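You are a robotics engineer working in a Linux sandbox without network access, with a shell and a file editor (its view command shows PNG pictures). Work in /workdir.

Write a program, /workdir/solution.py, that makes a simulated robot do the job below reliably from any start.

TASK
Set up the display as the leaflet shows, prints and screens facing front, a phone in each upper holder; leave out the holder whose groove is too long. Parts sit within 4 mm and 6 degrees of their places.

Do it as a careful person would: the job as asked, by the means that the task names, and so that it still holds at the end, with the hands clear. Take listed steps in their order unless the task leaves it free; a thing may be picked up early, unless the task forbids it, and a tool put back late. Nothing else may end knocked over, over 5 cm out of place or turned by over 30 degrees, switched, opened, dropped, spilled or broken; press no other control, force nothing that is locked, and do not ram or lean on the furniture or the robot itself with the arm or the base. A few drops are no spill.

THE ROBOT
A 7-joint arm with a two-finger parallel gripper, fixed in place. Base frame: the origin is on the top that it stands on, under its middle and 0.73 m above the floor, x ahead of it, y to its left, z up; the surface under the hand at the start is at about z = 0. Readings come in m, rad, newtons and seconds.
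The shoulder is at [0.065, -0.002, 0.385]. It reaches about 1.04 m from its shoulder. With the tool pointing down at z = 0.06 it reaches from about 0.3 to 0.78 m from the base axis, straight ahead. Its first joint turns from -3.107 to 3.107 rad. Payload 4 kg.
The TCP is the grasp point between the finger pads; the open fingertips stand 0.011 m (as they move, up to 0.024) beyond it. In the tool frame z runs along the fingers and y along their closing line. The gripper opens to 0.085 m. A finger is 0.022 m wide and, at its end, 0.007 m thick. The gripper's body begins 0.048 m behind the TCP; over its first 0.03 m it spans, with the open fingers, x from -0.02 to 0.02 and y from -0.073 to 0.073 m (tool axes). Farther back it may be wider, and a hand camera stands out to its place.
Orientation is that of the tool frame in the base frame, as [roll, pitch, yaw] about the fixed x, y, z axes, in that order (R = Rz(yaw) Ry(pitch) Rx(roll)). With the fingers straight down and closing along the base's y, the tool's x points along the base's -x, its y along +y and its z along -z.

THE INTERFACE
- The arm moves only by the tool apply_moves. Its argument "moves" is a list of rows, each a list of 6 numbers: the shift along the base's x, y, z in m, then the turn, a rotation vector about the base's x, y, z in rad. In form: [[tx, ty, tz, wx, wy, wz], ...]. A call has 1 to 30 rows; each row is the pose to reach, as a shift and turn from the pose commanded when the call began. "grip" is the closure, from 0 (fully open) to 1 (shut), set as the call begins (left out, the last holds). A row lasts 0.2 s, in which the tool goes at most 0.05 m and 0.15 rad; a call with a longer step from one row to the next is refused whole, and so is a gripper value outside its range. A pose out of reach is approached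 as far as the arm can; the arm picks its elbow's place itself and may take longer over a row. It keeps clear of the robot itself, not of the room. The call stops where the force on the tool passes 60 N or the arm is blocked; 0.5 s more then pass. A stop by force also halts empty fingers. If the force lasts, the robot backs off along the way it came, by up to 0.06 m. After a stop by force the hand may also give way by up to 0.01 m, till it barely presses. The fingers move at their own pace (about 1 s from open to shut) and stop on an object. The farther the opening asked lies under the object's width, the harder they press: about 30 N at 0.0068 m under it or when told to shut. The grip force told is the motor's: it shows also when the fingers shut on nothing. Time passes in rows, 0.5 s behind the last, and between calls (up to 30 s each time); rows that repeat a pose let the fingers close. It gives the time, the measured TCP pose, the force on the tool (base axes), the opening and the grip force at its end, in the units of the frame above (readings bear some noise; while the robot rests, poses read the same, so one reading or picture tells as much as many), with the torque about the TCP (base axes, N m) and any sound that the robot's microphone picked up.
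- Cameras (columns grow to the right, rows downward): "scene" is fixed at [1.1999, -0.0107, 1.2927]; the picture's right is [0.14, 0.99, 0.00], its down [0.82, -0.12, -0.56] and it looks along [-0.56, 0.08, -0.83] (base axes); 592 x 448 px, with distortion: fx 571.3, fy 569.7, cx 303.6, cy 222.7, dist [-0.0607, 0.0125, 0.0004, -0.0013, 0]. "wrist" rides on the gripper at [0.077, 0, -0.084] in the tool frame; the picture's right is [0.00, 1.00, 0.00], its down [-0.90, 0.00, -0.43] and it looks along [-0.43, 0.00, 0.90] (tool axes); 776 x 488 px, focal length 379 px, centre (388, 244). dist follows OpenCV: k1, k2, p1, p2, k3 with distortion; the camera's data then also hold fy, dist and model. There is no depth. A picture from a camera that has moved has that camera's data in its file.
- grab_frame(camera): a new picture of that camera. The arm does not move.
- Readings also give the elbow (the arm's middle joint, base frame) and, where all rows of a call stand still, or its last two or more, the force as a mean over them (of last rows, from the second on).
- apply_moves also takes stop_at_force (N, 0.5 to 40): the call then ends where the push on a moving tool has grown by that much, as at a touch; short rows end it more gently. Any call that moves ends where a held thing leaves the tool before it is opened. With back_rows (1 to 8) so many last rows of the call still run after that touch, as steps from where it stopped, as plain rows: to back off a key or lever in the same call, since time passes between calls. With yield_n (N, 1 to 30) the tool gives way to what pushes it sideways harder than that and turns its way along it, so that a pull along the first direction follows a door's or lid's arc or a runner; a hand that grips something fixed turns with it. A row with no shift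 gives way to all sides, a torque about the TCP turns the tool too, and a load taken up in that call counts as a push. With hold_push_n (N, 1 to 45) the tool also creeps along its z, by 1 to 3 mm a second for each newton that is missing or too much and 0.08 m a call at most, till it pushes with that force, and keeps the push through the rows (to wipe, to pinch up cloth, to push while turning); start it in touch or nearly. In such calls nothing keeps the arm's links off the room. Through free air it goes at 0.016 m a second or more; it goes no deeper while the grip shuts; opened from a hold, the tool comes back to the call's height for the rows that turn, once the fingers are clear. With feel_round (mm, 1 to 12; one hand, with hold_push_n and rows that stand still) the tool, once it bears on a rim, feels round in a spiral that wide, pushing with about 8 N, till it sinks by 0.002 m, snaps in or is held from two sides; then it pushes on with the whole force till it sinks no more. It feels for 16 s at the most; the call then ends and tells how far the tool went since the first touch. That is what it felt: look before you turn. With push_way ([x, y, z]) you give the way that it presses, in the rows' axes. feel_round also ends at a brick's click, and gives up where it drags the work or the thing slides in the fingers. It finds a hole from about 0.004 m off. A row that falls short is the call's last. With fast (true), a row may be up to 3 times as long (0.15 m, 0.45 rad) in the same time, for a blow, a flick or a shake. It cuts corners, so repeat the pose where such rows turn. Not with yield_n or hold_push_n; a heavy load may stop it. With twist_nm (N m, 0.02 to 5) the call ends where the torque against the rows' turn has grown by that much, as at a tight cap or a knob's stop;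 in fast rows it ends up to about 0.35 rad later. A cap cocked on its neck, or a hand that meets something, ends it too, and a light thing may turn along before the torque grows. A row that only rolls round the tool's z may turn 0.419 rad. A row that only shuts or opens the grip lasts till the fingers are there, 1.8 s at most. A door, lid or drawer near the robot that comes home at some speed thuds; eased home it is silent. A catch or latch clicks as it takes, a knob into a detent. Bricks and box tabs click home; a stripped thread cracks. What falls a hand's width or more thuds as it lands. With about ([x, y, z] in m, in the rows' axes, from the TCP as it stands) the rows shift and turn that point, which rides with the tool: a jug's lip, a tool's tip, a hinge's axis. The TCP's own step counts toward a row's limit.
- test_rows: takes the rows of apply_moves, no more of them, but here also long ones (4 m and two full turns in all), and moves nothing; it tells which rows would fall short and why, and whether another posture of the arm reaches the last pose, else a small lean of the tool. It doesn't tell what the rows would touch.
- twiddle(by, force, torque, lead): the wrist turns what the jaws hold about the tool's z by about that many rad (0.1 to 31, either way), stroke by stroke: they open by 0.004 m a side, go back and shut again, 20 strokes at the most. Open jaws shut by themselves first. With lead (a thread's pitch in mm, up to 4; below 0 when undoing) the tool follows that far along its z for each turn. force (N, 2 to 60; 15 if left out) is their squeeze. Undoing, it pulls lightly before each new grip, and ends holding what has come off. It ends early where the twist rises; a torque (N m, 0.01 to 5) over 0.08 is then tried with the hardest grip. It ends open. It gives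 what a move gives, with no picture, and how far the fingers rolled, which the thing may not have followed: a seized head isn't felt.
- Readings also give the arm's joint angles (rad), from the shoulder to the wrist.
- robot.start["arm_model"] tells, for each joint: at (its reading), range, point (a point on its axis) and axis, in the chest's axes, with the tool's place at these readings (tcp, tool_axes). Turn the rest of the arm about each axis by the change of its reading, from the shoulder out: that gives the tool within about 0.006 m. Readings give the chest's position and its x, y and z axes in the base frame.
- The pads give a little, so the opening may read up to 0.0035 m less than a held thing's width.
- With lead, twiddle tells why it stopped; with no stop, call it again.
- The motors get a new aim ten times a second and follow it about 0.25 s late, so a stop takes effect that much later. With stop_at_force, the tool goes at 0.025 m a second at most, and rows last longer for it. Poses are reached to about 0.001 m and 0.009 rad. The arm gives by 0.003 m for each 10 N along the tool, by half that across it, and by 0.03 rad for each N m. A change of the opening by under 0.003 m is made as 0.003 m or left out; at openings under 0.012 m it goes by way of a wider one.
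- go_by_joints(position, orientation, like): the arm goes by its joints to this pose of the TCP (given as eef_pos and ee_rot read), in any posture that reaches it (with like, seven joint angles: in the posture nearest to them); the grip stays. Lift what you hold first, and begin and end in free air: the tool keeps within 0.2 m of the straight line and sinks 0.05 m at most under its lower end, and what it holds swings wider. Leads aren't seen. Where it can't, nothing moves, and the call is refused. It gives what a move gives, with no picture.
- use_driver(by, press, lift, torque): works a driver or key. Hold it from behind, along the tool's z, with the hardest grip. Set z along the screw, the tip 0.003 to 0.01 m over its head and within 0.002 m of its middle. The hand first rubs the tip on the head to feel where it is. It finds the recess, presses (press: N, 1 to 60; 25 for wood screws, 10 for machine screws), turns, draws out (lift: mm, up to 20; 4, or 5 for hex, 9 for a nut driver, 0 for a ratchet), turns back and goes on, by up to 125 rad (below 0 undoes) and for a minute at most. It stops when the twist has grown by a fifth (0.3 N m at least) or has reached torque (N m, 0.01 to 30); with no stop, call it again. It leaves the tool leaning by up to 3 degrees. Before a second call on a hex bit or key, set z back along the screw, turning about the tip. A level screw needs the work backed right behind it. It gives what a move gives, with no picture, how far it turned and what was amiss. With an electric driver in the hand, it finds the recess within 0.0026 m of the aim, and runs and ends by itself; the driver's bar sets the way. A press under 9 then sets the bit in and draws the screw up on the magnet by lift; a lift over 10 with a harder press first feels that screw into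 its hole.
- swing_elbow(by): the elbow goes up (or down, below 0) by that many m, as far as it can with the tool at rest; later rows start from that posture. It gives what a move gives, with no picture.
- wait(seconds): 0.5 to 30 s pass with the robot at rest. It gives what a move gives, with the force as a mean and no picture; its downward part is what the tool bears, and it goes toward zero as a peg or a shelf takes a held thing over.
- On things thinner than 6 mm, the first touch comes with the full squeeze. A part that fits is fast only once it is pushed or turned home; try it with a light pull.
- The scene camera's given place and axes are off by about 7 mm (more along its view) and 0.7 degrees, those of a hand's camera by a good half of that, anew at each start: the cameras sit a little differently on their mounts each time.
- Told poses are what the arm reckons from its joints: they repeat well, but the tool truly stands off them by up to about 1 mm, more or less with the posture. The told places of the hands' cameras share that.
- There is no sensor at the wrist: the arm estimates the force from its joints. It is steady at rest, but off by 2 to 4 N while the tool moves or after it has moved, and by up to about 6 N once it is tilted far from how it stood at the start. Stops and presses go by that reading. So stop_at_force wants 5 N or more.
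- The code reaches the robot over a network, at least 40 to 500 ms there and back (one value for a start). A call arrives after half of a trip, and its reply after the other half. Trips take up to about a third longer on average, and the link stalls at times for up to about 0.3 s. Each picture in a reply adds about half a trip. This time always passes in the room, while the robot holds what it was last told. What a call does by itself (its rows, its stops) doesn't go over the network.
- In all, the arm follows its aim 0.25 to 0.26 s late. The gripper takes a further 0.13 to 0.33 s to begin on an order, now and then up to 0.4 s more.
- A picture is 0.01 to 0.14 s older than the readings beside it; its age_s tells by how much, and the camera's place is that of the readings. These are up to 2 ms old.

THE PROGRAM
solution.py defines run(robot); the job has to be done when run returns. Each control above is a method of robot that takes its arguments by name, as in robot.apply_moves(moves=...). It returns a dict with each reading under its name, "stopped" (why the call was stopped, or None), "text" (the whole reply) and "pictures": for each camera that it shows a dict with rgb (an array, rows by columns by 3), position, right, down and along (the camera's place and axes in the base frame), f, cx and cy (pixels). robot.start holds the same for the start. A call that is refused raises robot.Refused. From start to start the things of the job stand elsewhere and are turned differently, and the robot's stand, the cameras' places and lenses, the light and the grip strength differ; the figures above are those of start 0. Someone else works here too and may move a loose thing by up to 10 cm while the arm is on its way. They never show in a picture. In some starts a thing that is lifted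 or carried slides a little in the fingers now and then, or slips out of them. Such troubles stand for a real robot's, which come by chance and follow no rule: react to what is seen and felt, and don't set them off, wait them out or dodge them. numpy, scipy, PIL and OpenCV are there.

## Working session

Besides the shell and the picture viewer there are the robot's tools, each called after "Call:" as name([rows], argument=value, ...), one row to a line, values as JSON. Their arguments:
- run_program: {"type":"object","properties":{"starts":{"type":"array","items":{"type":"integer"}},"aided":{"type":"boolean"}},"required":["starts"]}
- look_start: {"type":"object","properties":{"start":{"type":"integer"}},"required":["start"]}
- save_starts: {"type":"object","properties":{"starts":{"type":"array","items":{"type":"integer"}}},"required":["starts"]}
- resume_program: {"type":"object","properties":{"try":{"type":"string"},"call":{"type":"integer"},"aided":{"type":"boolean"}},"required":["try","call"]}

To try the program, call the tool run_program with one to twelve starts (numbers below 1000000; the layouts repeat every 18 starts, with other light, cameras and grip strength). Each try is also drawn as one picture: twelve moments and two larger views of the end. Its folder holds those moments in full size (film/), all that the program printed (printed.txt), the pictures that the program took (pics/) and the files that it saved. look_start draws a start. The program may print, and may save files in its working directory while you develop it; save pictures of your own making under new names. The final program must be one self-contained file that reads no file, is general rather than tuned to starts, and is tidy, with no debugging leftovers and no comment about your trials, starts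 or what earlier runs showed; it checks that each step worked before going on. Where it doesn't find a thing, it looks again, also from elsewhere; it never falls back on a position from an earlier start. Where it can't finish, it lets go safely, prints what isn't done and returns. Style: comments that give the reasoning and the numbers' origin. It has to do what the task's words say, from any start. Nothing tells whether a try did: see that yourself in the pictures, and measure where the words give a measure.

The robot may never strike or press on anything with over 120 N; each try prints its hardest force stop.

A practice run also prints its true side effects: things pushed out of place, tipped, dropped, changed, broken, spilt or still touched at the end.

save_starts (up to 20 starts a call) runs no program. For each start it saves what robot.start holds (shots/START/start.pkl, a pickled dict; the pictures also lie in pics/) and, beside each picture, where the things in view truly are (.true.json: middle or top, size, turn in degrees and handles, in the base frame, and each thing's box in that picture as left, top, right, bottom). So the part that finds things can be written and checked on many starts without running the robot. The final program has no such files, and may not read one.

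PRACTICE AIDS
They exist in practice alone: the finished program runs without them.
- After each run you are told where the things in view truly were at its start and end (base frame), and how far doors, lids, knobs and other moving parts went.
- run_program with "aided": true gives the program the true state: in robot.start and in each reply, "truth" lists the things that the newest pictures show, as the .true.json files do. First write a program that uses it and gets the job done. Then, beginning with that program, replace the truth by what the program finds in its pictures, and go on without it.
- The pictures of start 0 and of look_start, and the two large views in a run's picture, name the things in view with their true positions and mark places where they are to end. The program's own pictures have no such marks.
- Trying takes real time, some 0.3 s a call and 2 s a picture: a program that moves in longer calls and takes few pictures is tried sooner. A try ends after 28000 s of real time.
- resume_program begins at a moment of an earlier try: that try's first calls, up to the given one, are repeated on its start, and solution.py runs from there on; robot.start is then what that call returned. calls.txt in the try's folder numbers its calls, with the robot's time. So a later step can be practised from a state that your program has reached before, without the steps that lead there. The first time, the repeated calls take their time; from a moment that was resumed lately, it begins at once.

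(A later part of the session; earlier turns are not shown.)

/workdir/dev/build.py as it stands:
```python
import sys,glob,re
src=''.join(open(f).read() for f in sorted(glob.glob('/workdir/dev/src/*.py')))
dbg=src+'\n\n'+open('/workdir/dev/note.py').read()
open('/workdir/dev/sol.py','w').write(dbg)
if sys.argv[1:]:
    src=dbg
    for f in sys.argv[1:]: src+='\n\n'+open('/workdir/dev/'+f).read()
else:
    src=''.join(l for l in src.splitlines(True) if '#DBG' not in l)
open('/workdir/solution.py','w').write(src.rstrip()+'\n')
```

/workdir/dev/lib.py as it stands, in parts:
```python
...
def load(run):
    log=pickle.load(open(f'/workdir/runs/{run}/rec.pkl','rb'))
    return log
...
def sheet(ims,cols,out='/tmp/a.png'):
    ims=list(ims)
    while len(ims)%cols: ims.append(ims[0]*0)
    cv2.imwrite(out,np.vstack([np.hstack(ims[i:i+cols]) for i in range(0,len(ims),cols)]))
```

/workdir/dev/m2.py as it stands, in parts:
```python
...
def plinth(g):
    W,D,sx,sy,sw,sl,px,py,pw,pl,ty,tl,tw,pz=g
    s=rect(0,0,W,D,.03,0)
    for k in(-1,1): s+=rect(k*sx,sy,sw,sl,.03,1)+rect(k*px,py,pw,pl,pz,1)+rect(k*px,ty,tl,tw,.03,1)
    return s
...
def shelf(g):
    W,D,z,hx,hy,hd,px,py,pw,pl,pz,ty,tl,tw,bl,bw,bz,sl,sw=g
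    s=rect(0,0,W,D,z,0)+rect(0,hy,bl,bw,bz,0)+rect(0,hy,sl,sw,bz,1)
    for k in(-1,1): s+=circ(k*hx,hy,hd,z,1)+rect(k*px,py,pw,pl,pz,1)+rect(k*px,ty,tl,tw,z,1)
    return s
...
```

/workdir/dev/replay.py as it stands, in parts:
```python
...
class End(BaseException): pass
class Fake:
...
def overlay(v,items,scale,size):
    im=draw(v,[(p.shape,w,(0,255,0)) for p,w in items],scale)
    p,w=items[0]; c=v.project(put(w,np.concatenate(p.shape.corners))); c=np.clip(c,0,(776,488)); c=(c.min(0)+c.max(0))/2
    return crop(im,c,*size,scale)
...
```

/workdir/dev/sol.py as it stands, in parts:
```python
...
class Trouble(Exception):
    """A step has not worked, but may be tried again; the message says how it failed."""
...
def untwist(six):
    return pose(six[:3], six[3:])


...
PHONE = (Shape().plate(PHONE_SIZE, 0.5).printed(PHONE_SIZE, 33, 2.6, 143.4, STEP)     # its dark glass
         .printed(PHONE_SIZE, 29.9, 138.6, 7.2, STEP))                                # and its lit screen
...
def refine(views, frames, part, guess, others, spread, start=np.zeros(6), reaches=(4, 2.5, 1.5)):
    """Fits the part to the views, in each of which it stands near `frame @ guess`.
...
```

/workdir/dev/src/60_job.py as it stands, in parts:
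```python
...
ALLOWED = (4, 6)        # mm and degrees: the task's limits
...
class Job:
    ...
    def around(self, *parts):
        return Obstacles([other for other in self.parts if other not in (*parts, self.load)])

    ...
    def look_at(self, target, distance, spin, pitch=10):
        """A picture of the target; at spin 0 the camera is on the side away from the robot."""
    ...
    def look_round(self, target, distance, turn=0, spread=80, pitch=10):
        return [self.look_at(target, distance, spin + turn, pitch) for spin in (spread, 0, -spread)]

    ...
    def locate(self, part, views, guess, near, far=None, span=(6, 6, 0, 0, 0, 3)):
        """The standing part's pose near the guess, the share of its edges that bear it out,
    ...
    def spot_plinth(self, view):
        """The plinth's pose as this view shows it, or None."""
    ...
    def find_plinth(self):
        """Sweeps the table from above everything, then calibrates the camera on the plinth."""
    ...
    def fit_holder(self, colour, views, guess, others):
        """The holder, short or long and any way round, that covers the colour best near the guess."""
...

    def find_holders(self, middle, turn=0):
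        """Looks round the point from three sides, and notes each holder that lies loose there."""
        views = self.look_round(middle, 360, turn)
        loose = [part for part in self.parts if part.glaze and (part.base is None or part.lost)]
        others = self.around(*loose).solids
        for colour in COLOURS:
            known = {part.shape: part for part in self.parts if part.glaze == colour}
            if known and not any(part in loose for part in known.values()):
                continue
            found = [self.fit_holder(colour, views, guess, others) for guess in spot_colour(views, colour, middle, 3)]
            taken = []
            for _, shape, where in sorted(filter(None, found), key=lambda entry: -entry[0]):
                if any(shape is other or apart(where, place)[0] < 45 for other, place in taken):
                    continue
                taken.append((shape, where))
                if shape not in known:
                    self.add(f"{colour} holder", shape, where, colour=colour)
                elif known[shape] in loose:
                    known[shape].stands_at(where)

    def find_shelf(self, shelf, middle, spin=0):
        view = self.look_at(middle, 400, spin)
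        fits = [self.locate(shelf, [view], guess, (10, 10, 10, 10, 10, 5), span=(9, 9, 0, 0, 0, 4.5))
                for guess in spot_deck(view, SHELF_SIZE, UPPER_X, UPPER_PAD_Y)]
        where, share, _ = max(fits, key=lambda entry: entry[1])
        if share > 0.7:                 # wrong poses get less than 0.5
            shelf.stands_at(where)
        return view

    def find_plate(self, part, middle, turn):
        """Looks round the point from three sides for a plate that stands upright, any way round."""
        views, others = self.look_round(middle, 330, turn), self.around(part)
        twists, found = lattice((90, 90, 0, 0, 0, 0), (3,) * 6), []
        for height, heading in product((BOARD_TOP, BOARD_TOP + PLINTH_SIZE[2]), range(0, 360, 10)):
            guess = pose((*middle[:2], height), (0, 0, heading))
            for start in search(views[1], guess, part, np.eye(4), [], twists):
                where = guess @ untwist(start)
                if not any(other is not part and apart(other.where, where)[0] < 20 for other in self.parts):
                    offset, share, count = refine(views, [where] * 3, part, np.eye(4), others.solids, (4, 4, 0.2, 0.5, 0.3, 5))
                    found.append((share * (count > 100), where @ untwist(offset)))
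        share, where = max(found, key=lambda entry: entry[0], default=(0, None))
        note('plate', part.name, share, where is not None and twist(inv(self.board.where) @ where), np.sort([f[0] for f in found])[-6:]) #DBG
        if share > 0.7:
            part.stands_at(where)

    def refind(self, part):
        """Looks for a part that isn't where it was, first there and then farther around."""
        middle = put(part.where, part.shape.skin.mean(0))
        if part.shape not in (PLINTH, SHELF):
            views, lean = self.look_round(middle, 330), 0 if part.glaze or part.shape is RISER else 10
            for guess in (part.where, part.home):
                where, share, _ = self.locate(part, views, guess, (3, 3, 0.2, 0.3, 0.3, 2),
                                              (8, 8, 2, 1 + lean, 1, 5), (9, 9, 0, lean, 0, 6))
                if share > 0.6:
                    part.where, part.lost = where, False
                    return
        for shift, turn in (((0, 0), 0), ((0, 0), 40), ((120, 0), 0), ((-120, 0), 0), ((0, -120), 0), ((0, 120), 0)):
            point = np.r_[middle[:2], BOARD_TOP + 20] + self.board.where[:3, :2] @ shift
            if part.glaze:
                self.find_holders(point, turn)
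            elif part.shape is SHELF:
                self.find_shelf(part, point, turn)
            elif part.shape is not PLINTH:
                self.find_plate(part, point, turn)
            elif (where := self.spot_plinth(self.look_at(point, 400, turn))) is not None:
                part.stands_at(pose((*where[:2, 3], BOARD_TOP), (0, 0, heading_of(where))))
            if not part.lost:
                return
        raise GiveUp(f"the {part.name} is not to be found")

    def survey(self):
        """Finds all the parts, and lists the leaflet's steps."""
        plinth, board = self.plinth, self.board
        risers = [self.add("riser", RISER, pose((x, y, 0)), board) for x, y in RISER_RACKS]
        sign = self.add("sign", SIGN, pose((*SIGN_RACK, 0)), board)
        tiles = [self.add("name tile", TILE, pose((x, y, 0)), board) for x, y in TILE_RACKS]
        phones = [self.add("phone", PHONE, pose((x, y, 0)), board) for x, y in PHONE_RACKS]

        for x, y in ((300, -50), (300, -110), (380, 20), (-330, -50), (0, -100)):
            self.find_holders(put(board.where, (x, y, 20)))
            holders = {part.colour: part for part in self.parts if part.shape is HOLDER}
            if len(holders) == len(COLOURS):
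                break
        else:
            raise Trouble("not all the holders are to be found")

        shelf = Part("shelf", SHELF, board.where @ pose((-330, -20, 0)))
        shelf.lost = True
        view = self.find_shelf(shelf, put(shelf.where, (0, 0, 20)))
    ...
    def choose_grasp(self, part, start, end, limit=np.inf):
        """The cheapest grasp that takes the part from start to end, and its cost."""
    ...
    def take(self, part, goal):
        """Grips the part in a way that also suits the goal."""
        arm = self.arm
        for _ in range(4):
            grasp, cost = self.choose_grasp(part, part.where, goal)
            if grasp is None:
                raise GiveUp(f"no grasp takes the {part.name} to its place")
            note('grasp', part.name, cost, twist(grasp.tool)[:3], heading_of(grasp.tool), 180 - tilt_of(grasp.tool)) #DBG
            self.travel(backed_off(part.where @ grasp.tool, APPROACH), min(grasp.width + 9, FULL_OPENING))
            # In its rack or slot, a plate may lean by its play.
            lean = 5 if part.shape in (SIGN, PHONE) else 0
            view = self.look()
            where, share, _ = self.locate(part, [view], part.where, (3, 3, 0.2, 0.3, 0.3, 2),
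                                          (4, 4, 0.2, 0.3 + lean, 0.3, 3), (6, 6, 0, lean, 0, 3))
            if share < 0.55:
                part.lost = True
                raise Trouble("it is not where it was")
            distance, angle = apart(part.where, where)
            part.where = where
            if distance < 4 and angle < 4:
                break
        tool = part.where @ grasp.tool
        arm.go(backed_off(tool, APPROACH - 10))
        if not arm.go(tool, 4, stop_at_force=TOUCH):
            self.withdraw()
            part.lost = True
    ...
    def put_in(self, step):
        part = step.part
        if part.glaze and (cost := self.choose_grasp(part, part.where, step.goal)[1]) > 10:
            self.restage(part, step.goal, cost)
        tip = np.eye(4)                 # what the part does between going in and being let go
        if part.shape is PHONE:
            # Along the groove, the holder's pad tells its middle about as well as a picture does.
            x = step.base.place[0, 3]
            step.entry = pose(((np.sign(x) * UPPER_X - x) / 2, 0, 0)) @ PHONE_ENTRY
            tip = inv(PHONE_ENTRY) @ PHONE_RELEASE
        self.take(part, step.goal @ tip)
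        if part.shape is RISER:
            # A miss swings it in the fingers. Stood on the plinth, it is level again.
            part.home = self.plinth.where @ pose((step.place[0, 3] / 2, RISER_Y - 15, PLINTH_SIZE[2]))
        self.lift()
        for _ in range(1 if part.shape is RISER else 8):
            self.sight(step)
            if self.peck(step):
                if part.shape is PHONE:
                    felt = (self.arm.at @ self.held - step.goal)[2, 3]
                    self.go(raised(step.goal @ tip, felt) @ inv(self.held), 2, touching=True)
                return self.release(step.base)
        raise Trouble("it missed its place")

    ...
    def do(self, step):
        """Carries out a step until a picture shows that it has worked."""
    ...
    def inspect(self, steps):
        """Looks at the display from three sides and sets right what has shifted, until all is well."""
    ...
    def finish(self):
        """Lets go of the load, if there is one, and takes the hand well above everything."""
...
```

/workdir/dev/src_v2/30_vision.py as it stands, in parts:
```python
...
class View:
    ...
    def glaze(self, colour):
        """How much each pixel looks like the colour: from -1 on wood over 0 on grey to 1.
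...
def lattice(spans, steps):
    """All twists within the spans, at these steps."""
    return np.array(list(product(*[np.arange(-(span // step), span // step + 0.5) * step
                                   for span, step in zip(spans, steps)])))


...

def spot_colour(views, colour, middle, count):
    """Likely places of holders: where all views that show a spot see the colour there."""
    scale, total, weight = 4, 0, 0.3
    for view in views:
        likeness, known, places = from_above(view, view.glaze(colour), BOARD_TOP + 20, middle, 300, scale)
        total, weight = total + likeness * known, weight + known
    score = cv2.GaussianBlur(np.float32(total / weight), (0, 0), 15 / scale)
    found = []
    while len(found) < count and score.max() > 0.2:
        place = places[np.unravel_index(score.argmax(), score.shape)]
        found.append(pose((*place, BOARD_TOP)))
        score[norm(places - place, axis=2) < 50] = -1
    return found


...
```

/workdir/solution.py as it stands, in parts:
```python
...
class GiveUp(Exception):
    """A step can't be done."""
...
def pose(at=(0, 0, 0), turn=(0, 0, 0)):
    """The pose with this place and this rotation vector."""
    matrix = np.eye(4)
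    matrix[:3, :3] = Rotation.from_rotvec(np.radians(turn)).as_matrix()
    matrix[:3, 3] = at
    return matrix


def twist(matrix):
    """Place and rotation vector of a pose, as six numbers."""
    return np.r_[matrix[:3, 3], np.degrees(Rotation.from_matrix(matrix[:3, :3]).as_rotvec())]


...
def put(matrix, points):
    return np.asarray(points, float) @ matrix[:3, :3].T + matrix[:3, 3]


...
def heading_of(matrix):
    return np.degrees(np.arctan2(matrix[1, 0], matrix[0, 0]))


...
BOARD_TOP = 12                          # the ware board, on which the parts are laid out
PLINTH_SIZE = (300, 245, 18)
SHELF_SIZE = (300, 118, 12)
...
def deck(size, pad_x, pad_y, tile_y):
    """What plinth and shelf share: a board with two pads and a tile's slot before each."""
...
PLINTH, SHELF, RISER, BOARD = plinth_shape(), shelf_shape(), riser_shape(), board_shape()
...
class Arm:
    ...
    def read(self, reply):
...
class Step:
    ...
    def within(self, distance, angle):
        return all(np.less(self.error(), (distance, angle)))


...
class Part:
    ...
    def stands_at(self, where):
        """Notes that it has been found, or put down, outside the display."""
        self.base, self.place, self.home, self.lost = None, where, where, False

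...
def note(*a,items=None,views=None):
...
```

```bash
cd /workdir/dev; python3 - <<'E'
p='src/60_job.py'; s=open(p).read()
def rep(a,b,n=1):
    global s
    assert s.count(a)==n,(a,s.count(a))
    s=s.replace(a,b)
rep('''    def find_holders(self, middle, turn=0):
        """Looks round the point from three sides, and notes each holder that lies loose there."""
        views = self.look_round(middle, 360, turn)
''','''    def find_holders(self, views, middle, levels=(BOARD_TOP,)):
        """Notes each holder that lies loose round the point, at one of these heights."""
''')
rep('''            found = [self.fit_holder(colour, views, guess, others) for guess in spot_colour(views, colour, middle, 3)]
''','''            found = [self.fit_holder(colour, views, guess, others)
                     for level in levels for guess in spot_colour(views, colour, middle, level)]
''')
rep('''    def find_plate(self, part, middle, turn):
        """Looks round the point from three sides for a plate that stands upright, any way round."""
        views, others = self.look_round(middle, 330, turn), self.around(part)
        twists, found = lattice((90, 90, 0, 0, 0, 0), (3,) * 6), []
        for height, heading in product((BOARD_TOP, BOARD_TOP + PLINTH_SIZE[2]), range(0, 360, 10)):
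            guess = pose((*middle[:2], height), (0, 0, heading))
''','''    def find_plate(self, part, views, middle, levels):
        """Seeks a plate that stands upright round the point, any way round, at one of these heights."""
        others, twists, found = self.around(part), lattice((90, 90, 0, 0, 0, 0), (3,) * 6), []
        for level, heading in product(levels, range(0, 360, 10)):
            guess = pose((*middle[:2], level), (0, 0, heading))
''')
a=s.index('    def refind(self, part):'); b=s.index('    def survey(self):')
s=s[:a]+'''    def find_small(self, part, middle, turn):
        """Looks round the point from three sides for a holder or a plate: where it was last,
        where it came from, and then anywhere on the board, the plinth and the shelf."""
        views, lean = self.look_round(middle, 340, turn), 0 if part.glaze or part.shape is RISER else 10
        for guess in (part.where, part.home):
            where, share, _ = self.locate(part, views, guess, (3, 3, 0.2, 0.3, 0.3, 2),
                                          (8, 8, 2, 1 + lean, 1, 5), (9, 9, 0, lean, 0, 6))
            if share > 0.6:
                part.where, part.lost = where, False
                break
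        levels = [BOARD_TOP] + [deck.where[2, 3] + size[2] for deck in self.parts
                                for shape, size in ((PLINTH, PLINTH_SIZE), (SHELF, SHELF_SIZE)) if deck.shape is shape]
        if part.lost and not part.glaze:
            self.find_plate(part, views, middle, levels)
        # This also notes a holder that has been moved into the fingers' way.
        self.find_holders(views, middle, levels if part.lost and part.glaze else levels[:1])

    def refind(self, part):
        """Looks for a part that isn't where it was, first there and then farther around."""
        middle = put(part.where, part.shape.skin.mean(0))
        for shift, turn in (((0, 0), 0), ((0, 0), 40), ((120, 0), 0), ((-120, 0), 0), ((0, -120), 0), ((0, 120), 0)):
            point = middle + self.board.where[:3, :2] @ shift
            if part.shape is SHELF:
                self.find_shelf(part, point, turn)
            elif part.shape is not PLINTH:
                self.find_small(part, point, turn)
            elif (where := self.spot_plinth(self.look_at(point, 400, turn))) is not None:
                part.stands_at(pose((*where[:2, 3], BOARD_TOP), (0, 0, heading_of(where))))
            if not part.lost:
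                return
        raise GiveUp(f"the {part.name} is not to be found")

'''+s[b:]
rep('''            self.find_holders(put(board.where, (x, y, 20)))
''','''            middle = put(board.where, (x, y, 20))
            self.find_holders(self.look_round(middle, 360), middle)
''')
open(p,'w').write(s)
p='src/30_vision.py'; s=open(p).read()
rep('''def spot_colour(views, colour, middle, count):
    """Likely places of holders: where all views that show a spot see the colour there."""''','''def spot_colour(views, colour, middle, level, count=3):
    """Likely places of holders on this level: where all views that show a spot see the colour."""''')
rep("view.glaze(colour), BOARD_TOP + 20, middle","view.glaze(colour), level + 20, middle")
rep("found.append(pose((*place, BOARD_TOP)))","found.append(pose((*place, level)))")
open(p,'w').write(s)
E
cat > exp6.py <<'E'
def _run(robot):
    job=Job(robot); job.find_plinth(); job.survey()
    rng=np.random.default_rng(int(job.plinth.where[0,3]*100)%1000)
    def shake(part,d,a):
        t=rng.uniform(0,6.28); w=part.where; true=w
        part.where=pose((d*np.cos(t),d*np.sin(t),0))@w@pose(turn=(0,0,a)); part.home=part.where
        note('SHAKE',part.name,twist(inv(true)@part.where))
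    try:
        for number,step in enumerate(job.steps):
            if number==1: shake(job.plinth,25,3)
            if number in (2,): shake(step.part,70,15)
            if number in (3,9,12): shake(step.part,45,20)
            if number in (4,6): shake(step.part,90,40)
            if step is job.steps[-2]:
                for k in (5,7):
                    p=job.steps[k].part; shake(p,70,30); p.lost=True; job.do(job.steps[k])
                job.inspect(job.steps[:number])
            job.do(step)
        job.inspect(job.steps)
    except (Trouble, GiveUp, robot.Refused) as trouble:
        print(f"Stopped: {trouble}")
    job.finish()
    print([step.part.name for step in job.steps if not step.within(*ALLOWED)])
E
python3 build.py hook.py exp6.py; python3 -c "import ast;ast.parse(open('/workdir/solution.py').read())"
```

```text
(no output)
```

```bash
cd /workdir/dev; sed -i 's|            x = step.base.place\[0, 3\]|            x = (inv(step.deck.where) @ step.base.where)[0, 3]|' src/60_job.py; python3 build.py hook.py exp6.py; grep -n "x = (inv" src/60_job.py
```

```text
554:            x = (inv(step.deck.where) @ step.base.where)[0, 3]
```

Call:
run_program(starts=[33,20], aided=true)

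```text
start 33: the program ran to its end; ended at 334 s after 147 calls; force stops 0; side effects: none; picture: runs/029_start33/film.png
truly, at the start (base frame, m): display riser middle [0.212, -0.28, 0.057], turned 90.0 degrees; display riser middle [0.212, -0.222, 0.057], turned 90.0 degrees; display shelf middle [0.362, -0.472, 0.028], turned -180.0 degrees; green sign middle [0.307, -0.253, 0.062], turned 90.0 degrees; dummy phone middle [0.197, 0.215, 0.085], turned 90.0 degrees; yellow phone holder middle [0.297, 0.199, 0.033], turned -119.0 degrees; yellow name tile middle [0.442, -0.293, 0.027], turned 90.0 degrees; dummy phone middle [0.197, 0.33, 0.085], turned 90.0 degrees; purple phone holder middle [0.42, 0.275, 0.033], turned 0.0 degrees; purple name tile middle [0.442, -0.218, 0.027], turned 90.0 degrees; white phone holder middle [0.42, 0.185, 0.033], turned 0.0 degrees; white name tile middle [0.382, -0.293, 0.027], turned 90.0 degrees; red phone holder middle [0.31, 0.365, 0.032], turned 0.0 degrees; red name tile middle [0.382, -0.218, 0.027], turned 90.0 degrees; long yellow phone holder middle [0.417, 0.365, 0.033], turned 0.0 degrees; display plinth middle [0.292, -0.025, 0.021], turned 90.0 degrees
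truly, at the end (base frame, m): display riser middle [0.229, -0.16, 0.062], turned 90.0 degrees; display riser middle [0.228, 0.11, 0.062], turned 90.0 degrees; display shelf middle [0.229, -0.024, 0.112], turned 90.0 degrees; green sign middle [0.229, -0.024, 0.165], turned 90.0 degrees; dummy phone middle [0.197, 0.215, 0.085], turned 90.0 degrees; yellow phone holder middle [0.297, 0.199, 0.033], turned -119.0 degrees; yellow name tile middle [0.442, -0.293, 0.027], turned 90.0 degrees; dummy phone middle [0.197, 0.33, 0.085], turned 90.0 degrees; purple phone holder middle [0.42, 0.275, 0.033], turned 0.0 degrees; purple name tile middle [0.442, -0.218, 0.027], turned 90.0 degrees; white phone holder middle [0.42, 0.185, 0.033], turned 0.0 degrees; white name tile middle [0.382, -0.293, 0.027], turned 90.0 degrees; red phone holder middle [0.31, 0.365, 0.032], turned 0.0 degrees; red name tile middle [0.382, -0.218, 0.027], turned 90.0 degrees; display plinth middle [0.292, -0.025, 0.021], turned 90.0 degrees; display ware board middle [0.312, -0.025, 0.021], turned 90.0 degrees
riser: the plinth is not where it was
shelf: it is not where it was
sign: it is not where it was
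Stopped: no grasp takes the yellow holder to its place
['yellow holder', 'purple holder', 'white holder', 'red holder', 'yellow name tile', 'purple name tile', 'white name tile', 'red name tile', 'phone', 'phone']

start 20: the program ran to its end; ended at 313 s after 141 calls; force stops 0; side effects: none; picture: runs/029_start20/film.png
truly, at the start (base frame, m): display riser middle [0.489, -0.048, 0.057], turned 135.0 degrees; display riser middle [0.448, -0.007, 0.057], turned 135.0 degrees; display shelf middle [0.64, -0.057, 0.029], turned -135.0 degrees; green sign middle [0.537, 0.038, 0.062], turned 135.0 degrees; dummy phone middle [0.129, 0.291, 0.085], turned 135.0 degrees; yellow phone holder middle [0.232, 0.345, 0.033], turned -125.0 degrees; yellow name tile middle [0.661, 0.106, 0.027], turned 135.0 degrees; dummy phone middle [0.047, 0.373, 0.085], turned 135.0 degrees; purple phone holder middle [0.244, 0.492, 0.033], turned 45.0 degrees; purple name tile middle [0.608, 0.159, 0.027], turned 135.0 degrees; white phone holder middle [0.307, 0.428, 0.033], turned 45.0 degrees; white name tile middle [0.619, 0.063, 0.027], turned 135.0 degrees; red phone holder middle [0.098, 0.465, 0.032], turned -20.0 degrees; red name tile middle [0.566, 0.116, 0.027], turned 135.0 degrees; display leaflet middle [0.392, -0.28, 0.133], turned 143.0 degrees
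truly, at the end (base frame, m): display riser middle [0.417, 0.049, 0.062], turned 135.0 degrees; display riser middle [0.225, 0.239, 0.062], turned 135.0 degrees; display shelf middle [0.322, 0.144, 0.112], turned 135.0 degrees; green sign middle [0.322, 0.144, 0.165], turned 135.0 degrees; dummy phone middle [0.129, 0.291, 0.085], turned 135.0 degrees; yellow phone holder middle [0.232, 0.345, 0.033], turned -125.0 degrees; yellow name tile middle [0.661, 0.106, 0.027], turned 135.0 degrees; dummy phone middle [0.047, 0.373, 0.085], turned 135.0 degrees; purple phone holder middle [0.244, 0.492, 0.033], turned 45.0 degrees; purple name tile middle [0.608, 0.159, 0.027], turned 135.0 degrees; white phone holder middle [0.307, 0.428, 0.033], turned 45.0 degrees; white name tile middle [0.619, 0.063, 0.027], turned 135.0 degrees; red phone holder middle [0.098, 0.465, 0.032], turned -20.0 degrees; red name tile middle [0.566, 0.116, 0.027], turned 135.0 degrees; display plinth middle [0.366, 0.189, 0.021], turned 135.0 degrees; display ware board middle [0.38, 0.203, 0.021], turned 135.0 degrees
riser: the plinth is not where it was
shelf: it is not where it was
sign: it is not where it was
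Stopped: no grasp takes the yellow holder to its place
['yellow holder', 'purple holder', 'white holder', 'red holder', 'yellow name tile', 'purple name tile', 'white name tile', 'red name tile', 'phone', 'phone']
```

```bash
cd /workdir/dev; python3 - <<'E'
p='src/60_job.py'; s=open(p).read()
def rep(a,b,n=1):
    global s
    assert s.count(a)==n,(a,s.count(a))
    s=s.replace(a,b)
rep('''                raise GiveUp(f"no grasp takes the {part.name} to its place")
''','''                part.lost = True
                raise Trouble("no grasp takes it to its place")
''')
open(p,'w').write(s)
E
python3 build.py hook.py exp6.py; grep -n "" ../runs/029_start33/calls.txt | tail -3; cut -c1-150 ../runs/029_start33/notes.txt | sed -n '/SHAKE plinth/,$p' | grep -v "held\|down" | head -70
```

```text
145:145 321.0 s apply_moves
146:146 321.0 s grab_frame
147:147 334.1 s apply_moves
44 SHAKE plinth [21.3 13.0 -0.01 -0.00 0.00 3.00]
44 grasp riser 0.86 [0.00 -2.08 73.8] -90.00 12.00
47 fit riser [-0.66 0.57 0.02 0.03 -0.05 -0.09] 0.99 121
51 gripped 12.20 [-1.30 -0.40 2.00] [0.47 0.13 0.01 0.03 -0.00 -0.07]
57 fit plinth [-3.06 1.81 0.18 0.01 0.01 -0.07] 0.27 172
57 TROUBLE riser the plinth is not where it was
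69 plinth [3.83 0.60 -0.07 -0.12 0.02 -2.05] 0.92 554
69 grasp riser 1.08 [0.00 -3.09 73.5] -90.00 18.00
71 fit riser [-0.12 0.63 0.05 0.24 -0.01 0.08] 0.97 124
75 gripped 12.20 [-1.60 0.20 1.40] [0.39 0.03 0.12 -0.29 0.02 -0.18]
82 fit plinth [-0.54 0.74 -0.22 -0.02 -0.01 -0.13] 0.98 159
89 fit plinth [0.15 -0.57 0.06 0.00 0.01 0.10] 0.90 59
89 fit riser [0.02 0.52 0.02 0.00 0.00 -0.07] 0.99 119
89 rests riser [0.02 0.52 0.02 0.00 0.00 -0.07] [0.52 0.07]
89 SHAKE shelf [-51.7 -46.3 -8.69 -0.00 -0.00 15.0]
89 grasp shelf 4.75 [-13.4 -0.00 40.5] 180.00 35.00
90 LOW ELBOW [-37.7 77.0 -2.69 32.7 22.1 97.9 52.7]
91 LOW ELBOW [-37.7 79.0 -2.58 32.3 22.0 96.3 52.1]
92 fit shelf [1.20 -0.09 0.02 0.01 -0.05 -0.22] 0.12 287
92 TROUBLE shelf it is not where it was
94 fit shelf [0.02 0.93 -0.86 -10.6 -0.05 0.19] 0.91 559
94 fit shelf [-0.20 10.4 -0.87 -3.06 0.49 -2.21] 0.42 582
94 fit shelf [0.51 0.40 -1.98 2.14 -0.76 -0.62] 0.22 582
94 grasp shelf 6.63 [15.0 0.00 40.0] 0.00 40.00
97 fit shelf [-0.80 -0.36 0.18 -0.15 0.20 -0.04] 0.84 300
101 gripped 28.20 [-2.10 -1.40 1.80] [0.06 -0.35 -0.38 0.17 0.13 0.04]
110 fit plinth [0.00 0.00 0.00 0.00 0.00 0.00] 0 0
117 fit plinth [0.03 -0.54 0.09 0.01 0.01 -0.17] 1.00 100
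117 fit shelf [0.09 0.11 0.04 -0.01 0.01 0.17] 0.90 296
117 rests shelf [0.09 0.11 0.04 -0.01 0.01 0.17] [0.15 0.17]
117 SHAKE sign [20.7 -40.0 0.00 0.00 -0.00 20.0]
117 grasp sign 1.08 [-0.00 0.46 84.6] -90.00 18.00
120 fit sign [-0.36 0.47 -0.01 0.04 -0.02 0.80] 0.15 272
120 TROUBLE sign it is not where it was
126 fit sign [-5.95 -7.62 -1.57 8.94 -0.28 -5.75] 0.35 268
126 fit sign [-5.95 -7.62 -1.57 8.94 -0.28 -5.75] 0.35 268
126 plate sign 1.00 [-228.1 5.12 0.03 -0.00 -0.03 0.05] [0.68 0.78 0.78 1.00 1.00 1.00]
126 holder white True 0.20 0 [-56.9 111.8 0.08 -0.01 -0.01 150.2] [2604, 2577, 2080, 1947, 1838, 1027]
126 grasp sign 1.08 [-0.00 0.46 84.6] -90.00 18.00
129 fit sign [-0.32 0.79 0.10 -0.06 -0.01 0.23] 0.99 190
133 gripped 80.00 [-0.10 1.00 2.20] [-0.13 0.41 -0.17 0.22 0.07 0.19]
139 fit shelf [0.52 0.32 0.28 0.02 -0.00 0.10] 0.95 815
146 fit shelf [-0.16 -0.10 -0.08 -0.01 -0.03 -0.01] 0.98 361
146 fit sign [0.30 -0.00 -0.01 -0.33 -0.00 -0.05] 0.99 234
146 rests sign [0.30 -0.00 -0.01 -0.33 -0.00 -0.05] [0.42 0.33]
146 SHAKE yellow holder [-44.0 -78.5 0.06 -0.00 0.00 40.0]
146 restage yellow holder inf inf None
```

```bash
cd /workdir/dev; sed -i 's/        if share > 0.7:$/        if share > 0.8:/' src/60_job.py; grep -n "share > 0.[78]" src/60_job.py; cat > exp6.py <<'E'
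def _run(robot):
    job=Job(robot); job.find_plinth(); job.survey()
    rng=np.random.default_rng(int(job.plinth.where[0,3]*100)%1000)
    def shake(part,d,a):
        true=w=part.where
        for _ in range(50):
            t=rng.uniform(0,6.28)
            part.where=pose((d*np.cos(t),d*np.sin(t),0))@w@pose(turn=(0,0,a))
            if part.base is not None or job.choose_grasp(part,part.where,part.where)[0]: break
        part.home=part.where
        note('SHAKE',part.name,twist(inv(true)@part.where))
    try:
        for number,step in enumerate(job.steps):
            if number in (9,12): shake(step.part,30,10)
            if number in (4,6): shake(step.part,90,40)
            if number in (7,): shake(step.part,20,20)
            if step is job.steps[-2]:
                for k in (5,7):
                    p=job.steps[k].part; shake(p,70,30); p.lost=True; job.do(job.steps[k])
                job.inspect(job.steps[:number])
            job.do(step)
        job.inspect(job.steps)
    except (Trouble, GiveUp, robot.Refused) as trouble:
        print(f"Stopped: {trouble}")
    job.finish()
    print([step.part.name for step in job.steps if not step.within(*ALLOWED)])
E
python3 build.py hook.py exp6.py
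```

```text
129:                if share > 0.8 and count > 200:
205:        if share > 0.7:                 # wrong poses get less than 0.5
221:        if share > 0.8:
```

Call:
run_program(starts=[33,20], aided=true)

```text
start 33: the program ran to its end; ended at 934 s after 419 calls; force stops 0; side effects: none; picture: runs/030_start33/film.png
truly, at the start (base frame, m): display riser middle [0.212, -0.28, 0.057], turned 90.0 degrees; display riser middle [0.212, -0.222, 0.057], turned 90.0 degrees; display shelf middle [0.362, -0.472, 0.028], turned -180.0 degrees; green sign middle [0.307, -0.253, 0.062], turned 90.0 degrees; dummy phone middle [0.197, 0.215, 0.085], turned 90.0 degrees; yellow phone holder middle [0.297, 0.199, 0.033], turned -119.0 degrees; yellow name tile middle [0.442, -0.293, 0.027], turned 90.0 degrees; dummy phone middle [0.197, 0.33, 0.085], turned 90.0 degrees; purple phone holder middle [0.42, 0.275, 0.033], turned 0.0 degrees; purple name tile middle [0.442, -0.218, 0.027], turned 90.0 degrees; white phone holder middle [0.42, 0.185, 0.033], turned 0.0 degrees; white name tile middle [0.382, -0.293, 0.027], turned 90.0 degrees; red phone holder middle [0.31, 0.365, 0.032], turned 0.0 degrees; red name tile middle [0.382, -0.218, 0.027], turned 90.0 degrees; long yellow phone holder middle [0.417, 0.365, 0.033], turned 0.0 degrees; display plinth middle [0.292, -0.025, 0.021], turned 90.0 degrees
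truly, at the end (base frame, m): display riser middle [0.228, -0.16, 0.061], turned 90.0 degrees; display riser middle [0.228, 0.11, 0.061], turned 90.0 degrees; display shelf middle [0.228, -0.024, 0.112], turned 90.0 degrees; green sign middle [0.228, -0.024, 0.165], turned 90.0 degrees; dummy phone middle [0.197, 0.215, 0.085], turned 90.0 degrees; yellow phone holder middle [0.216, -0.11, 0.125], turned 0.0 degrees; yellow name tile middle [0.275, -0.109, 0.114], turned 90.0 degrees; dummy phone middle [0.197, 0.33, 0.085], turned 90.0 degrees; purple phone holder middle [0.217, 0.062, 0.125], turned -1.0 degrees; purple name tile middle [0.275, 0.061, 0.114], turned 90.0 degrees; white phone holder middle [0.343, -0.084, 0.048], turned 0.0 degrees; white name tile middle [0.401, -0.085, 0.037], turned 90.0 degrees; red phone holder middle [0.342, 0.035, 0.047], turned 0.0 degrees; red name tile middle [0.4, 0.036, 0.037], turned 90.0 degrees; display plinth middle [0.292, -0.025, 0.021], turned 90.0 degrees; display ware board middle [0.312, -0.025, 0.021], turned 90.0 degrees
yellow holder: it is not where it was
white holder: it is not where it was
red holder: it is not where it was
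purple name tile: it is not where it was
purple holder: no grasp takes it to its place
purple holder: no grasp takes it to its place
purple holder: no grasp takes it to its place
purple holder: no grasp takes it to its place
purple holder: no grasp takes it to its place
purple holder: no grasp takes it to its place
purple holder: no grasp takes it to its place
purple holder: no grasp takes it to its place
purple holder: no grasp takes it to its place
purple holder: no grasp takes it to its place
purple holder: no grasp takes it to its place
purple holder: no grasp takes it to its place
Stopped: the purple holder does not get to its place
['purple holder', 'phone', 'phone']

start 20: the program ran to its end; ended at 997 s after 423 calls; force stops 0; side effects: none; picture: runs/030_start20/film.png
truly, at the start (base frame, m): display riser middle [0.489, -0.048, 0.057], turned 135.0 degrees; display riser middle [0.448, -0.007, 0.057], turned 135.0 degrees; display shelf middle [0.64, -0.057, 0.029], turned -135.0 degrees; green sign middle [0.537, 0.038, 0.062], turned 135.0 degrees; dummy phone middle [0.129, 0.291, 0.085], turned 135.0 degrees; yellow phone holder middle [0.232, 0.345, 0.033], turned -125.0 degrees; yellow name tile middle [0.661, 0.106, 0.027], turned 135.0 degrees; dummy phone middle [0.047, 0.373, 0.085], turned 135.0 degrees; purple phone holder middle [0.244, 0.492, 0.033], turned 45.0 degrees; purple name tile middle [0.608, 0.159, 0.027], turned 135.0 degrees; white phone holder middle [0.307, 0.428, 0.033], turned 45.0 degrees; white name tile middle [0.619, 0.063, 0.027], turned 135.0 degrees; red phone holder middle [0.098, 0.465, 0.032], turned -20.0 degrees; red name tile middle [0.566, 0.116, 0.027], turned 135.0 degrees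; display leaflet middle [0.392, -0.28, 0.133], turned 143.0 degrees
truly, at the end (base frame, m): display shelf middle [0.322, 0.144, 0.112], turned 135.0 degrees; green sign middle [0.322, 0.144, 0.165], turned 135.0 degrees; dummy phone middle [0.129, 0.291, 0.085], turned 135.0 degrees; yellow phone holder middle [0.375, 0.074, 0.125], turned 45.0 degrees; yellow name tile middle [0.416, 0.117, 0.114], turned 135.0 degrees; dummy phone middle [0.047, 0.373, 0.085], turned 135.0 degrees; purple phone holder middle [0.253, 0.195, 0.125], turned 45.0 degrees; purple name tile middle [0.294, 0.237, 0.114], turned 135.0 degrees; white phone holder middle [0.445, 0.183, 0.048], turned 45.0 degrees; white name tile middle [0.485, 0.223, 0.037], turned 135.0 degrees; red phone holder middle [0.359, 0.267, 0.047], turned 45.0 degrees; red name tile middle [0.401, 0.308, 0.037], turned 135.0 degrees
yellow holder: it is not where it was
white holder: it is not where it was
red holder: it is not where it was
purple name tile: it is not where it was
phone: it is not where it was
Stopped: the phone is not to be found
['phone', 'phone']
```

```bash
cd /workdir/dev; cut -c1-170 ../runs/030_start33/notes.txt | sed -n '/SHAKE purple holder/,$p' | head -40; echo; cut -c1-170 ../runs/030_start20/notes.txt | sed -n '/SHAKE purple holder/,$p' | grep -v "^[0-9]* fit [^p]\|rests" | head -70
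```

```text
322 SHAKE purple holder [-69.5 -8.09 -0.06 -0.00 -0.00 30.0]
330 fit purple holder [0.00 0.00 0.00 0.00 0.00 0.00] 0 0
330 fit purple holder [0.00 0.00 0.00 0.00 0.00 0.00] 0 0
330 holder yellow True 0.00 0 [-115.4 88.8 -0.15 -0.05 -0.11 105.1] [0, 0, 0, 0, 0, 0]
330 holder yellow True -0.97 0 [-103.4 82.8 17.9 0.05 -0.09 0.12] [-16, -37, -165, -253, -367, -404]
330 holder yellow True 0.83 0.87 [-83.3 73.9 95.2 0.06 -0.10 0.52] [15343, 13509, 13509, 12693, 12055, 11425]
330 holder purple False 0.88 0 [96.7 83.2 0.17 0.05 -0.09 0.12] [9582, 9317, 9346, 10541, 10364, 10364]
330 holder purple False 0.92 0 [102.6 81.2 18.2 0.05 -0.09 0.12] [12045, 11620, 11546, 13068, 12777, 12777]
330 holder purple True 0.96 0.83 [86.4 74.6 95.9 0.04 -0.04 -0.68] [17555, 15987, 15987, 14923, 14454, 13950]
330 TROUBLE purple holder no grasp takes it to its place
338 fit purple holder [1.56 0.25 -0.09 -0.04 0.05 -0.23] 0.74 268
338 holder yellow True 0.00 0 [-131.4 83.1 -0.18 0.05 -0.09 0.12] [-2, 0, -121, 0, 0, -50]
338 holder yellow False 0.68 0.56 [393.6 -125.1 0.40 0.05 -0.08 -1.14] [2125, 2135, 2138, 2525, 2527, 2201]
338 holder yellow True -0.97 0 [-157.5 95.0 -0.21 0.11 -0.03 -89.9] [-245, -310, -516, -531, -510, -921]
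338 holder purple False 0.86 0 [88.6 83.5 0.16 0.05 -0.09 0.12] [9948, 9813, 9813, 10620, 10580, 10580]
338 TROUBLE purple holder no grasp takes it to its place
346 fit purple holder [0.00 -0.06 -0.10 -0.06 -0.23 -0.21] 0.77 269
346 holder yellow True 0.00 0 [-141.8 77.3 -0.21 0.14 0.05 -164.9] [0, 0, -13, 0, 0, -44]
346 holder yellow False 0.68 0.58 [392.9 -125.4 0.37 0.05 -0.08 -1.30] [2201, 2209, 2209, 2553, 2567, 2237]
346 holder yellow True -0.94 0 [-159.9 89.2 -0.22 0.11 -0.03 -89.9] [-199, -262, -556, -464, -508, -828]
346 holder purple False 0.86 0 [88.1 83.7 0.16 0.05 -0.09 0.12] [9879, 9789, 9789, 10555, 10578, 10578]
346 TROUBLE purple holder no grasp takes it to its place
354 fit purple holder [0.34 -0.06 -0.08 -0.02 -0.20 0.09] 0.76 256
354 holder yellow True 0.00 0 [-137.9 81.2 -0.20 0.14 0.08 -179.9] [0, 0, 0, 0, 0, 0]
354 holder yellow False 0.67 0.55 [393.0 -125.3 0.39 0.05 -0.08 -0.64] [2158, 2181, 2181, 2504, 2526, 2182]
354 holder yellow True -0.97 0 [-155.9 95.2 -0.21 0.11 -0.03 -89.9] [-198, -264, -410, -410, -467, -790]
354 holder purple False 0.86 0 [88.1 79.7 0.16 0.05 -0.09 0.12] [10015, 9871, 9871, 10584, 10570, 10570]
354 TROUBLE purple holder no grasp takes it to its place
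362 fit purple holder [-0.21 -0.02 -0.06 -0.09 -0.14 -0.02] 0.79 256
362 holder yellow True 0.00 0 [-131.6 77.2 -0.19 0.09 -0.06 -59.9] [0, 0, -1, -2, 0, -74]
362 holder yellow False 0.67 0.63 [392.9 -125.3 0.35 0.06 -0.08 -0.03] [2188, 2135, 2135, 2523, 2531, 2188]
362 holder yellow True -0.94 0 [-159.6 89.1 -0.22 0.11 -0.03 -89.9] [-179, -248, -538, -447, -487, -811]
362 holder purple False 0.86 0 [86.4 83.6 0.16 0.05 -0.09 0.12] [9921, 9782, 9782, 10531, 10511, 10511]
362 TROUBLE purple holder no grasp takes it to its place
370 fit purple holder [0.12 0.17 -0.05 -0.07 -0.11 0.05] 0.78 259
370 holder yellow True 0.00 0 [-141.9 81.2 -0.20 -0.03 -0.11 90.1] [0, -1, 0, 0, 0, -85]
370 holder yellow False 0.67 0.59 [393.3 -125.6 0.37 0.05 -0.08 -0.20] [2148, 2170, 2170, 2504, 2526, 2213]
370 holder yellow True -0.97 0 [-155.9 95.2 -0.21 0.11 -0.03 -89.9] [-222, -269, -421, -415, -475, -802]
370 holder purple False 0.85 0 [88.1 83.6 0.16 0.05 -0.09 0.12] [9907, 9768, 9768, 10514, 10498, 10498]
370 TROUBLE purple holder no grasp takes it to its place

335 SHAKE purple holder [-13.6 -68.7 -0.16 -0.00 0.00 30.0]
341 fit purple holder [0.09 1.82 0.00 -0.01 0.00 -0.83] 0.05 258
341 fit purple holder [0.09 1.82 0.00 -0.01 0.00 -0.83] 0.05 258
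341 holder yellow True 0.00 0 [-124.9 101.9 0.47 0.13 0.14 -75.0] [0, 0, -1, 0, 0, -10]
341 holder yellow True -0.89 0 [-144.7 110.4 0.51 0.11 0.16 -90.0] [-14, -69, -97, -29, -138, -125]
341 holder yellow False 0.72 0.79 [390.8 -124.0 -0.56 0.16 0.05 0.06] [5276, 5118, 4662, 6151, 5205, 5375]
341 holder yellow True 0.00 0 [-119.3 93.3 18.3 0.17 0.03 -0.05] [0, 0, -59, -2, -13, -61]
341 holder yellow False 0.65 0.56 [379.4 -121.3 17.4 0.16 0.03 0.29] [5368, 5091, 5016, 5985, 5471, 5471]
341 holder yellow False -0.12 0 [-127.7 116.0 18.4 0.02 0.24 -150.0] [-126, -126, -143, -111, -216, -129]
341 holder yellow True 0.90 0.89 [-86.4 73.0 95.2 0.18 0.02 0.48] [11276, 11202, 9555, 10248, 9665, 9186]
341 holder yellow False 0.52 0.37 [329.2 -113.1 94.4 -0.04 0.27 -179.7] [5283, 5255, 5255, 5287, 5261, 5261]
341 holder yellow False 0.58 0.11 [-95.7 91.0 95.3 0.18 0.01 11.9] [6380, 6752, 5633, 7779, 7139, 7320]
341 holder purple False 0.97 0 [88.6 100.3 0.36 0.17 0.03 -0.05] [10543, 10216, 10104, 12116, 11682, 11682]
341 holder purple False 0.78 0 [96.6 119.2 0.42 0.14 -0.15 113.6] [8311, 7892, 7269, 8792, 7854, 7972]
341 holder purple False 0.97 0 [87.2 96.0 18.2 0.17 0.03 -0.05] [11574, 11066, 11100, 13142, 12725, 12725]
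341 holder purple True 0.81 0 [98.9 112.1 18.3 0.13 -0.16 116.6] [8824, 7868, 7621, 8757, 8312, 8312]
341 holder purple True 0.97 0.85 [83.7 75.0 95.5 0.16 0.03 0.51] [17053, 15585, 15585, 16842, 16256, 16296]
341 grasp purple holder 2.28 [0.00 20.0 26.5] -90.00 0.00
344 fit purple holder [0.18 0.69 -0.46 -0.01 -0.04 0.22] 0.91 148
348 gripped 59.20 [-0.90 0.30 4.30] [-0.14 -0.61 -0.07 0.06 0.09 0.05]
353 fit purple holder [-0.05 0.70 0.07 -0.00 0.00 -0.12] 0.95 146
353 SHAKE red holder [68.5 14.3 0.00 -0.00 0.00 30.0]
359 holder yellow False 0.74 0.91 [391.6 -124.6 -0.62 0.16 0.05 -0.03] [6875, 6024, 5837, 7137, 7139, 6116]
359 holder yellow False 0.56 0.54 [398.2 -112.5 -0.41 0.15 -0.10 90.0] [4959, 4486, 4855, 5438, 4593, 5844]
359 holder yellow True 0.00 0 [-49.8 120.4 0.49 0.16 -0.11 90.0] [0, 0, 0, 0, 0, 0]
359 holder yellow False 0.69 0.56 [380.9 -123.2 17.4 0.18 0.02 1.10] [6783, 5920, 6033, 6977, 6275, 6275]
359 holder yellow False 0.54 0.38 [333.2 -122.1 94.7 -0.04 0.26 -179.9] [6064, 6072, 6021, 6082, 5982, 5982]
359 holder red True 0.89 0.75 [55.9 -48.3 0.08 0.17 0.03 1.08] [15246, 14862, 14857, 14720, 14209, 14666]
359 holder red True 0.91 0.86 [62.1 -50.8 18.3 0.16 -0.02 -0.20] [17195, 15864, 15864, 14372, 13542, 13542]
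359 holder red True 0.20 0.19 [77.8 -57.9 94.9 0.17 0.02 -0.47] [6147, 6022, 6032, 3258, 2211, 2638]
359 grasp red holder 0.00 [0.00 10.0 25.5] -90.00 0.00
365 gripped 59.60 [-0.80 1.10 2.70] [0.01 -0.09 -0.13 -0.22 0.03 -0.23]
365 fit plinth [-0.16 0.11 -0.00 -0.02 -0.04 0.07] 0.78 198
370 fit plinth [0.05 -0.02 0.15 -0.00 -0.02 -0.02] 0.94 192
376 fit plinth [0.38 -0.06 -0.59 0.02 0.01 -0.03] 0.71 764
376 fit purple holder [0.37 0.82 0.05 0.01 -0.00 0.71] 0.77 204
376 fit purple name tile [-0.23 -0.88 -0.01 -0.86 0.00 -0.02] 0.99 171
376 grasp phone 0.00 [-0.00 -0.00 129.6] -90.00 0.00
379 fit phone [-0.39 0.11 -0.01 -0.01 0.08 -0.18] 0.17 221
379 TROUBLE phone it is not where it was
386 fit phone [-6.06 -6.05 -0.66 5.41 0.40 -8.90] 0.43 249
386 fit phone [-6.06 -6.05 -0.66 5.41 0.40 -8.90] 0.43 249
386 plate phone 0.67 [241.7 115.6 -0.03 0.07 0.03 -0.10] [0.53 0.53 0.58 0.59 0.67 0.67]
386 holder yellow False 0.73 0.77 [391.7 -123.8 -0.52 0.18 0.07 -0.68] [8364, 8165, 8166, 9128, 9152, 7815]
393 fit phone [0.12 0.07 -0.03 0.11 0.02 -0.84] 0.23 217
393 fit phone [0.12 0.07 -0.03 0.11 0.02 -0.84] 0.23 217
393 plate phone 0.69 [241.5 115.8 -0.19 0.11 0.19 -179.2] [0.55 0.55 0.64 0.65 0.67 0.69]
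400 fit phone [-11.7 -5.40 1.39 4.95 1.03 -7.19] 0.36 335
400 fit phone [-11.7 -5.40 1.39 4.95 1.03 -7.19] 0.36 335
400 plate phone 0.50 [262.1 126.0 17.5 0.13 -0.39 145.2] [0.44 0.44 0.45 0.45 0.46 0.50]
400 holder yellow False 0.84 0.89 [391.2 -123.5 -0.42 0.18 0.07 -0.01] [3926, 3713, 3717, 3990, 3762, 3762]
407 fit phone [-3.87 -7.90 1.46 0.24 -0.31 -5.81] 0.45 303
407 fit phone [-3.87 -7.90 1.46 0.24 -0.31 -5.81] 0.45 303
407 plate phone 0.77 [96.3 93.4 17.5 -0.02 -0.02 94.2] [0.64 0.67 0.68 0.71 0.77 0.77]
407 holder yellow True 0.00 0 [-154.6 73.6 0.98 0.10 0.18 -75.1] [0, 0, -10, 0, -1, -108]
407 holder yellow False 0.73 0.69 [391.1 -123.1 -0.46 0.18 0.09 -0.10] [3169, 3167, 3167, 3606, 3614, 3043]
407 holder yellow True -0.77 0.48 [-194.7 95.1 1.09 0.08 0.20 -89.3] [-1172, -1346, -1814, -1543, -1488, -1784]
414 fit phone [-0.23 -0.34 -0.02 0.02 0.08 -0.72] 0.14 211
414 fit phone [-0.23 -0.34 -0.02 0.02 0.08 -0.72] 0.14 211
414 plate phone 0.54 [241.0 110.1 -0.02 -0.15 -0.58 166.8] [0.48 0.49 0.50 0.51 0.52 0.54]
414 holder yellow False 0.72 0.89 [391.2 -124.0 -0.58 0.19 0.09 0.01] [9505, 9324, 9324, 10441, 9550, 9548]
422 fit phone [-2.91 -1.30 0.08 -0.20 0.05 1.20] 0.27 375
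422 fit phone [-2.91 -1.30 0.08 -0.20 0.05 1.20] 0.27 375
422 plate phone 0.53 [284.1 319.1 94.4 0.30 -0.34 -148.7] [0.46 0.46 0.49 0.53 0.53 0.53]
422 holder yellow False 0.73 0.81 [390.7 -120.2 -0.38 0.18 0.09 -1.30] [1330, 1269, 1266, 1366, 1332, 1129]
422 holder yellow False 0.73 0.81 [390.7 -120.2 -0.38 0.18 0.09 -1.30] [1330, 1266, 1266, 1367, 1336, 1130]
```

```bash
cd /workdir/dev; cat > t24.py <<'E'
from replay import *
f=Fake(load('030_start20')); sol.CALLS[0]=lambda:f.i
exec(open('exp6.py').read(),sol.__dict__)
def fp(self,part,views,middle,levels):
    if part.shape is not PHONE: return orig(self,part,views,middle,levels)
    pickle.dump((self.parts,part,views,middle,levels,self.board.where),open('/tmp/fp.pkl','wb'))
    others=self.around(part)
    where=self.board.where@pose((240,115,0))
    for sp in ((4,4,.2,.5,.3,5),(4,4,.2,2,.3,5)):
        r=refine(views,[where]*3,part,np.eye(4),others.solids,sp); print(r)
        for v in views: print('  ',refine([v],[where],part,np.eye(4),others.solids,sp))
    sheet([overlay(v,[(part,where@untwist(r.offset))],2.2,(520,520)) for v in views],3)
    raise End('x')
orig=Job.find_plate; Job.find_plate=fp
try: sol._run(f)
except End as e: print(e)
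E
time python3 t24.py; grep -n "def sheet" -A8 lib.py
```

```text
yellow holder: it is not where it was
white holder: it is not where it was
red holder: it is not where it was
purple name tile: it is not where it was
phone: it is not where it was
Fit(offset=array([ 1.64,  0.77, -0.03,  0.13,  0.05,  0.11]), share=np.float64(0.6623004502660663), count=199)
   Fit(offset=array([ 1.69,  0.93, -0.01, -0.09,  0.01,  0.72]), share=np.float64(0.7589570193120491), count=115)
   Fit(offset=array([ 1.67,  0.23,  0.  , -0.01,  0.03,  0.76]), share=np.float64(0.8333333333333335), count=42)
   Fit(offset=array([ 0.44,  0.16,  0.01, -0.01,  0.  , -0.97]), share=np.float64(0.9880952380952381), count=42)
Fit(offset=array([ 1.69,  0.96, -0.03,  0.21,  0.03,  0.16]), share=np.float64(0.677650429799427), count=199)
   Fit(offset=array([ 1.68,  0.8 , -0.01, -0.15,  0.02,  0.68]), share=np.float64(0.7526172052799274), count=115)
   Fit(offset=array([ 1.67,  0.1 ,  0.  , -0.06,  0.03,  0.78]), share=np.float64(0.8333333333333335), count=42)
   Fit(offset=array([ 0.45,  0.05,  0.01, -0.05,  0.  , -0.97]), share=np.float64(0.9761904761904763), count=42)
x
35:def sheet(ims,cols,out='/tmp/a.png'):
36-    ims=list(ims)
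37-    while len(ims)%cols: ims.append(ims[0]*0)
38-    cv2.imwrite(out,np.vstack([np.hstack(ims[i:i+cols]) for i in range(0,len(ims),cols)]))
real	1m9.762s
user	1m10.642s
sys	0m1.220s
```

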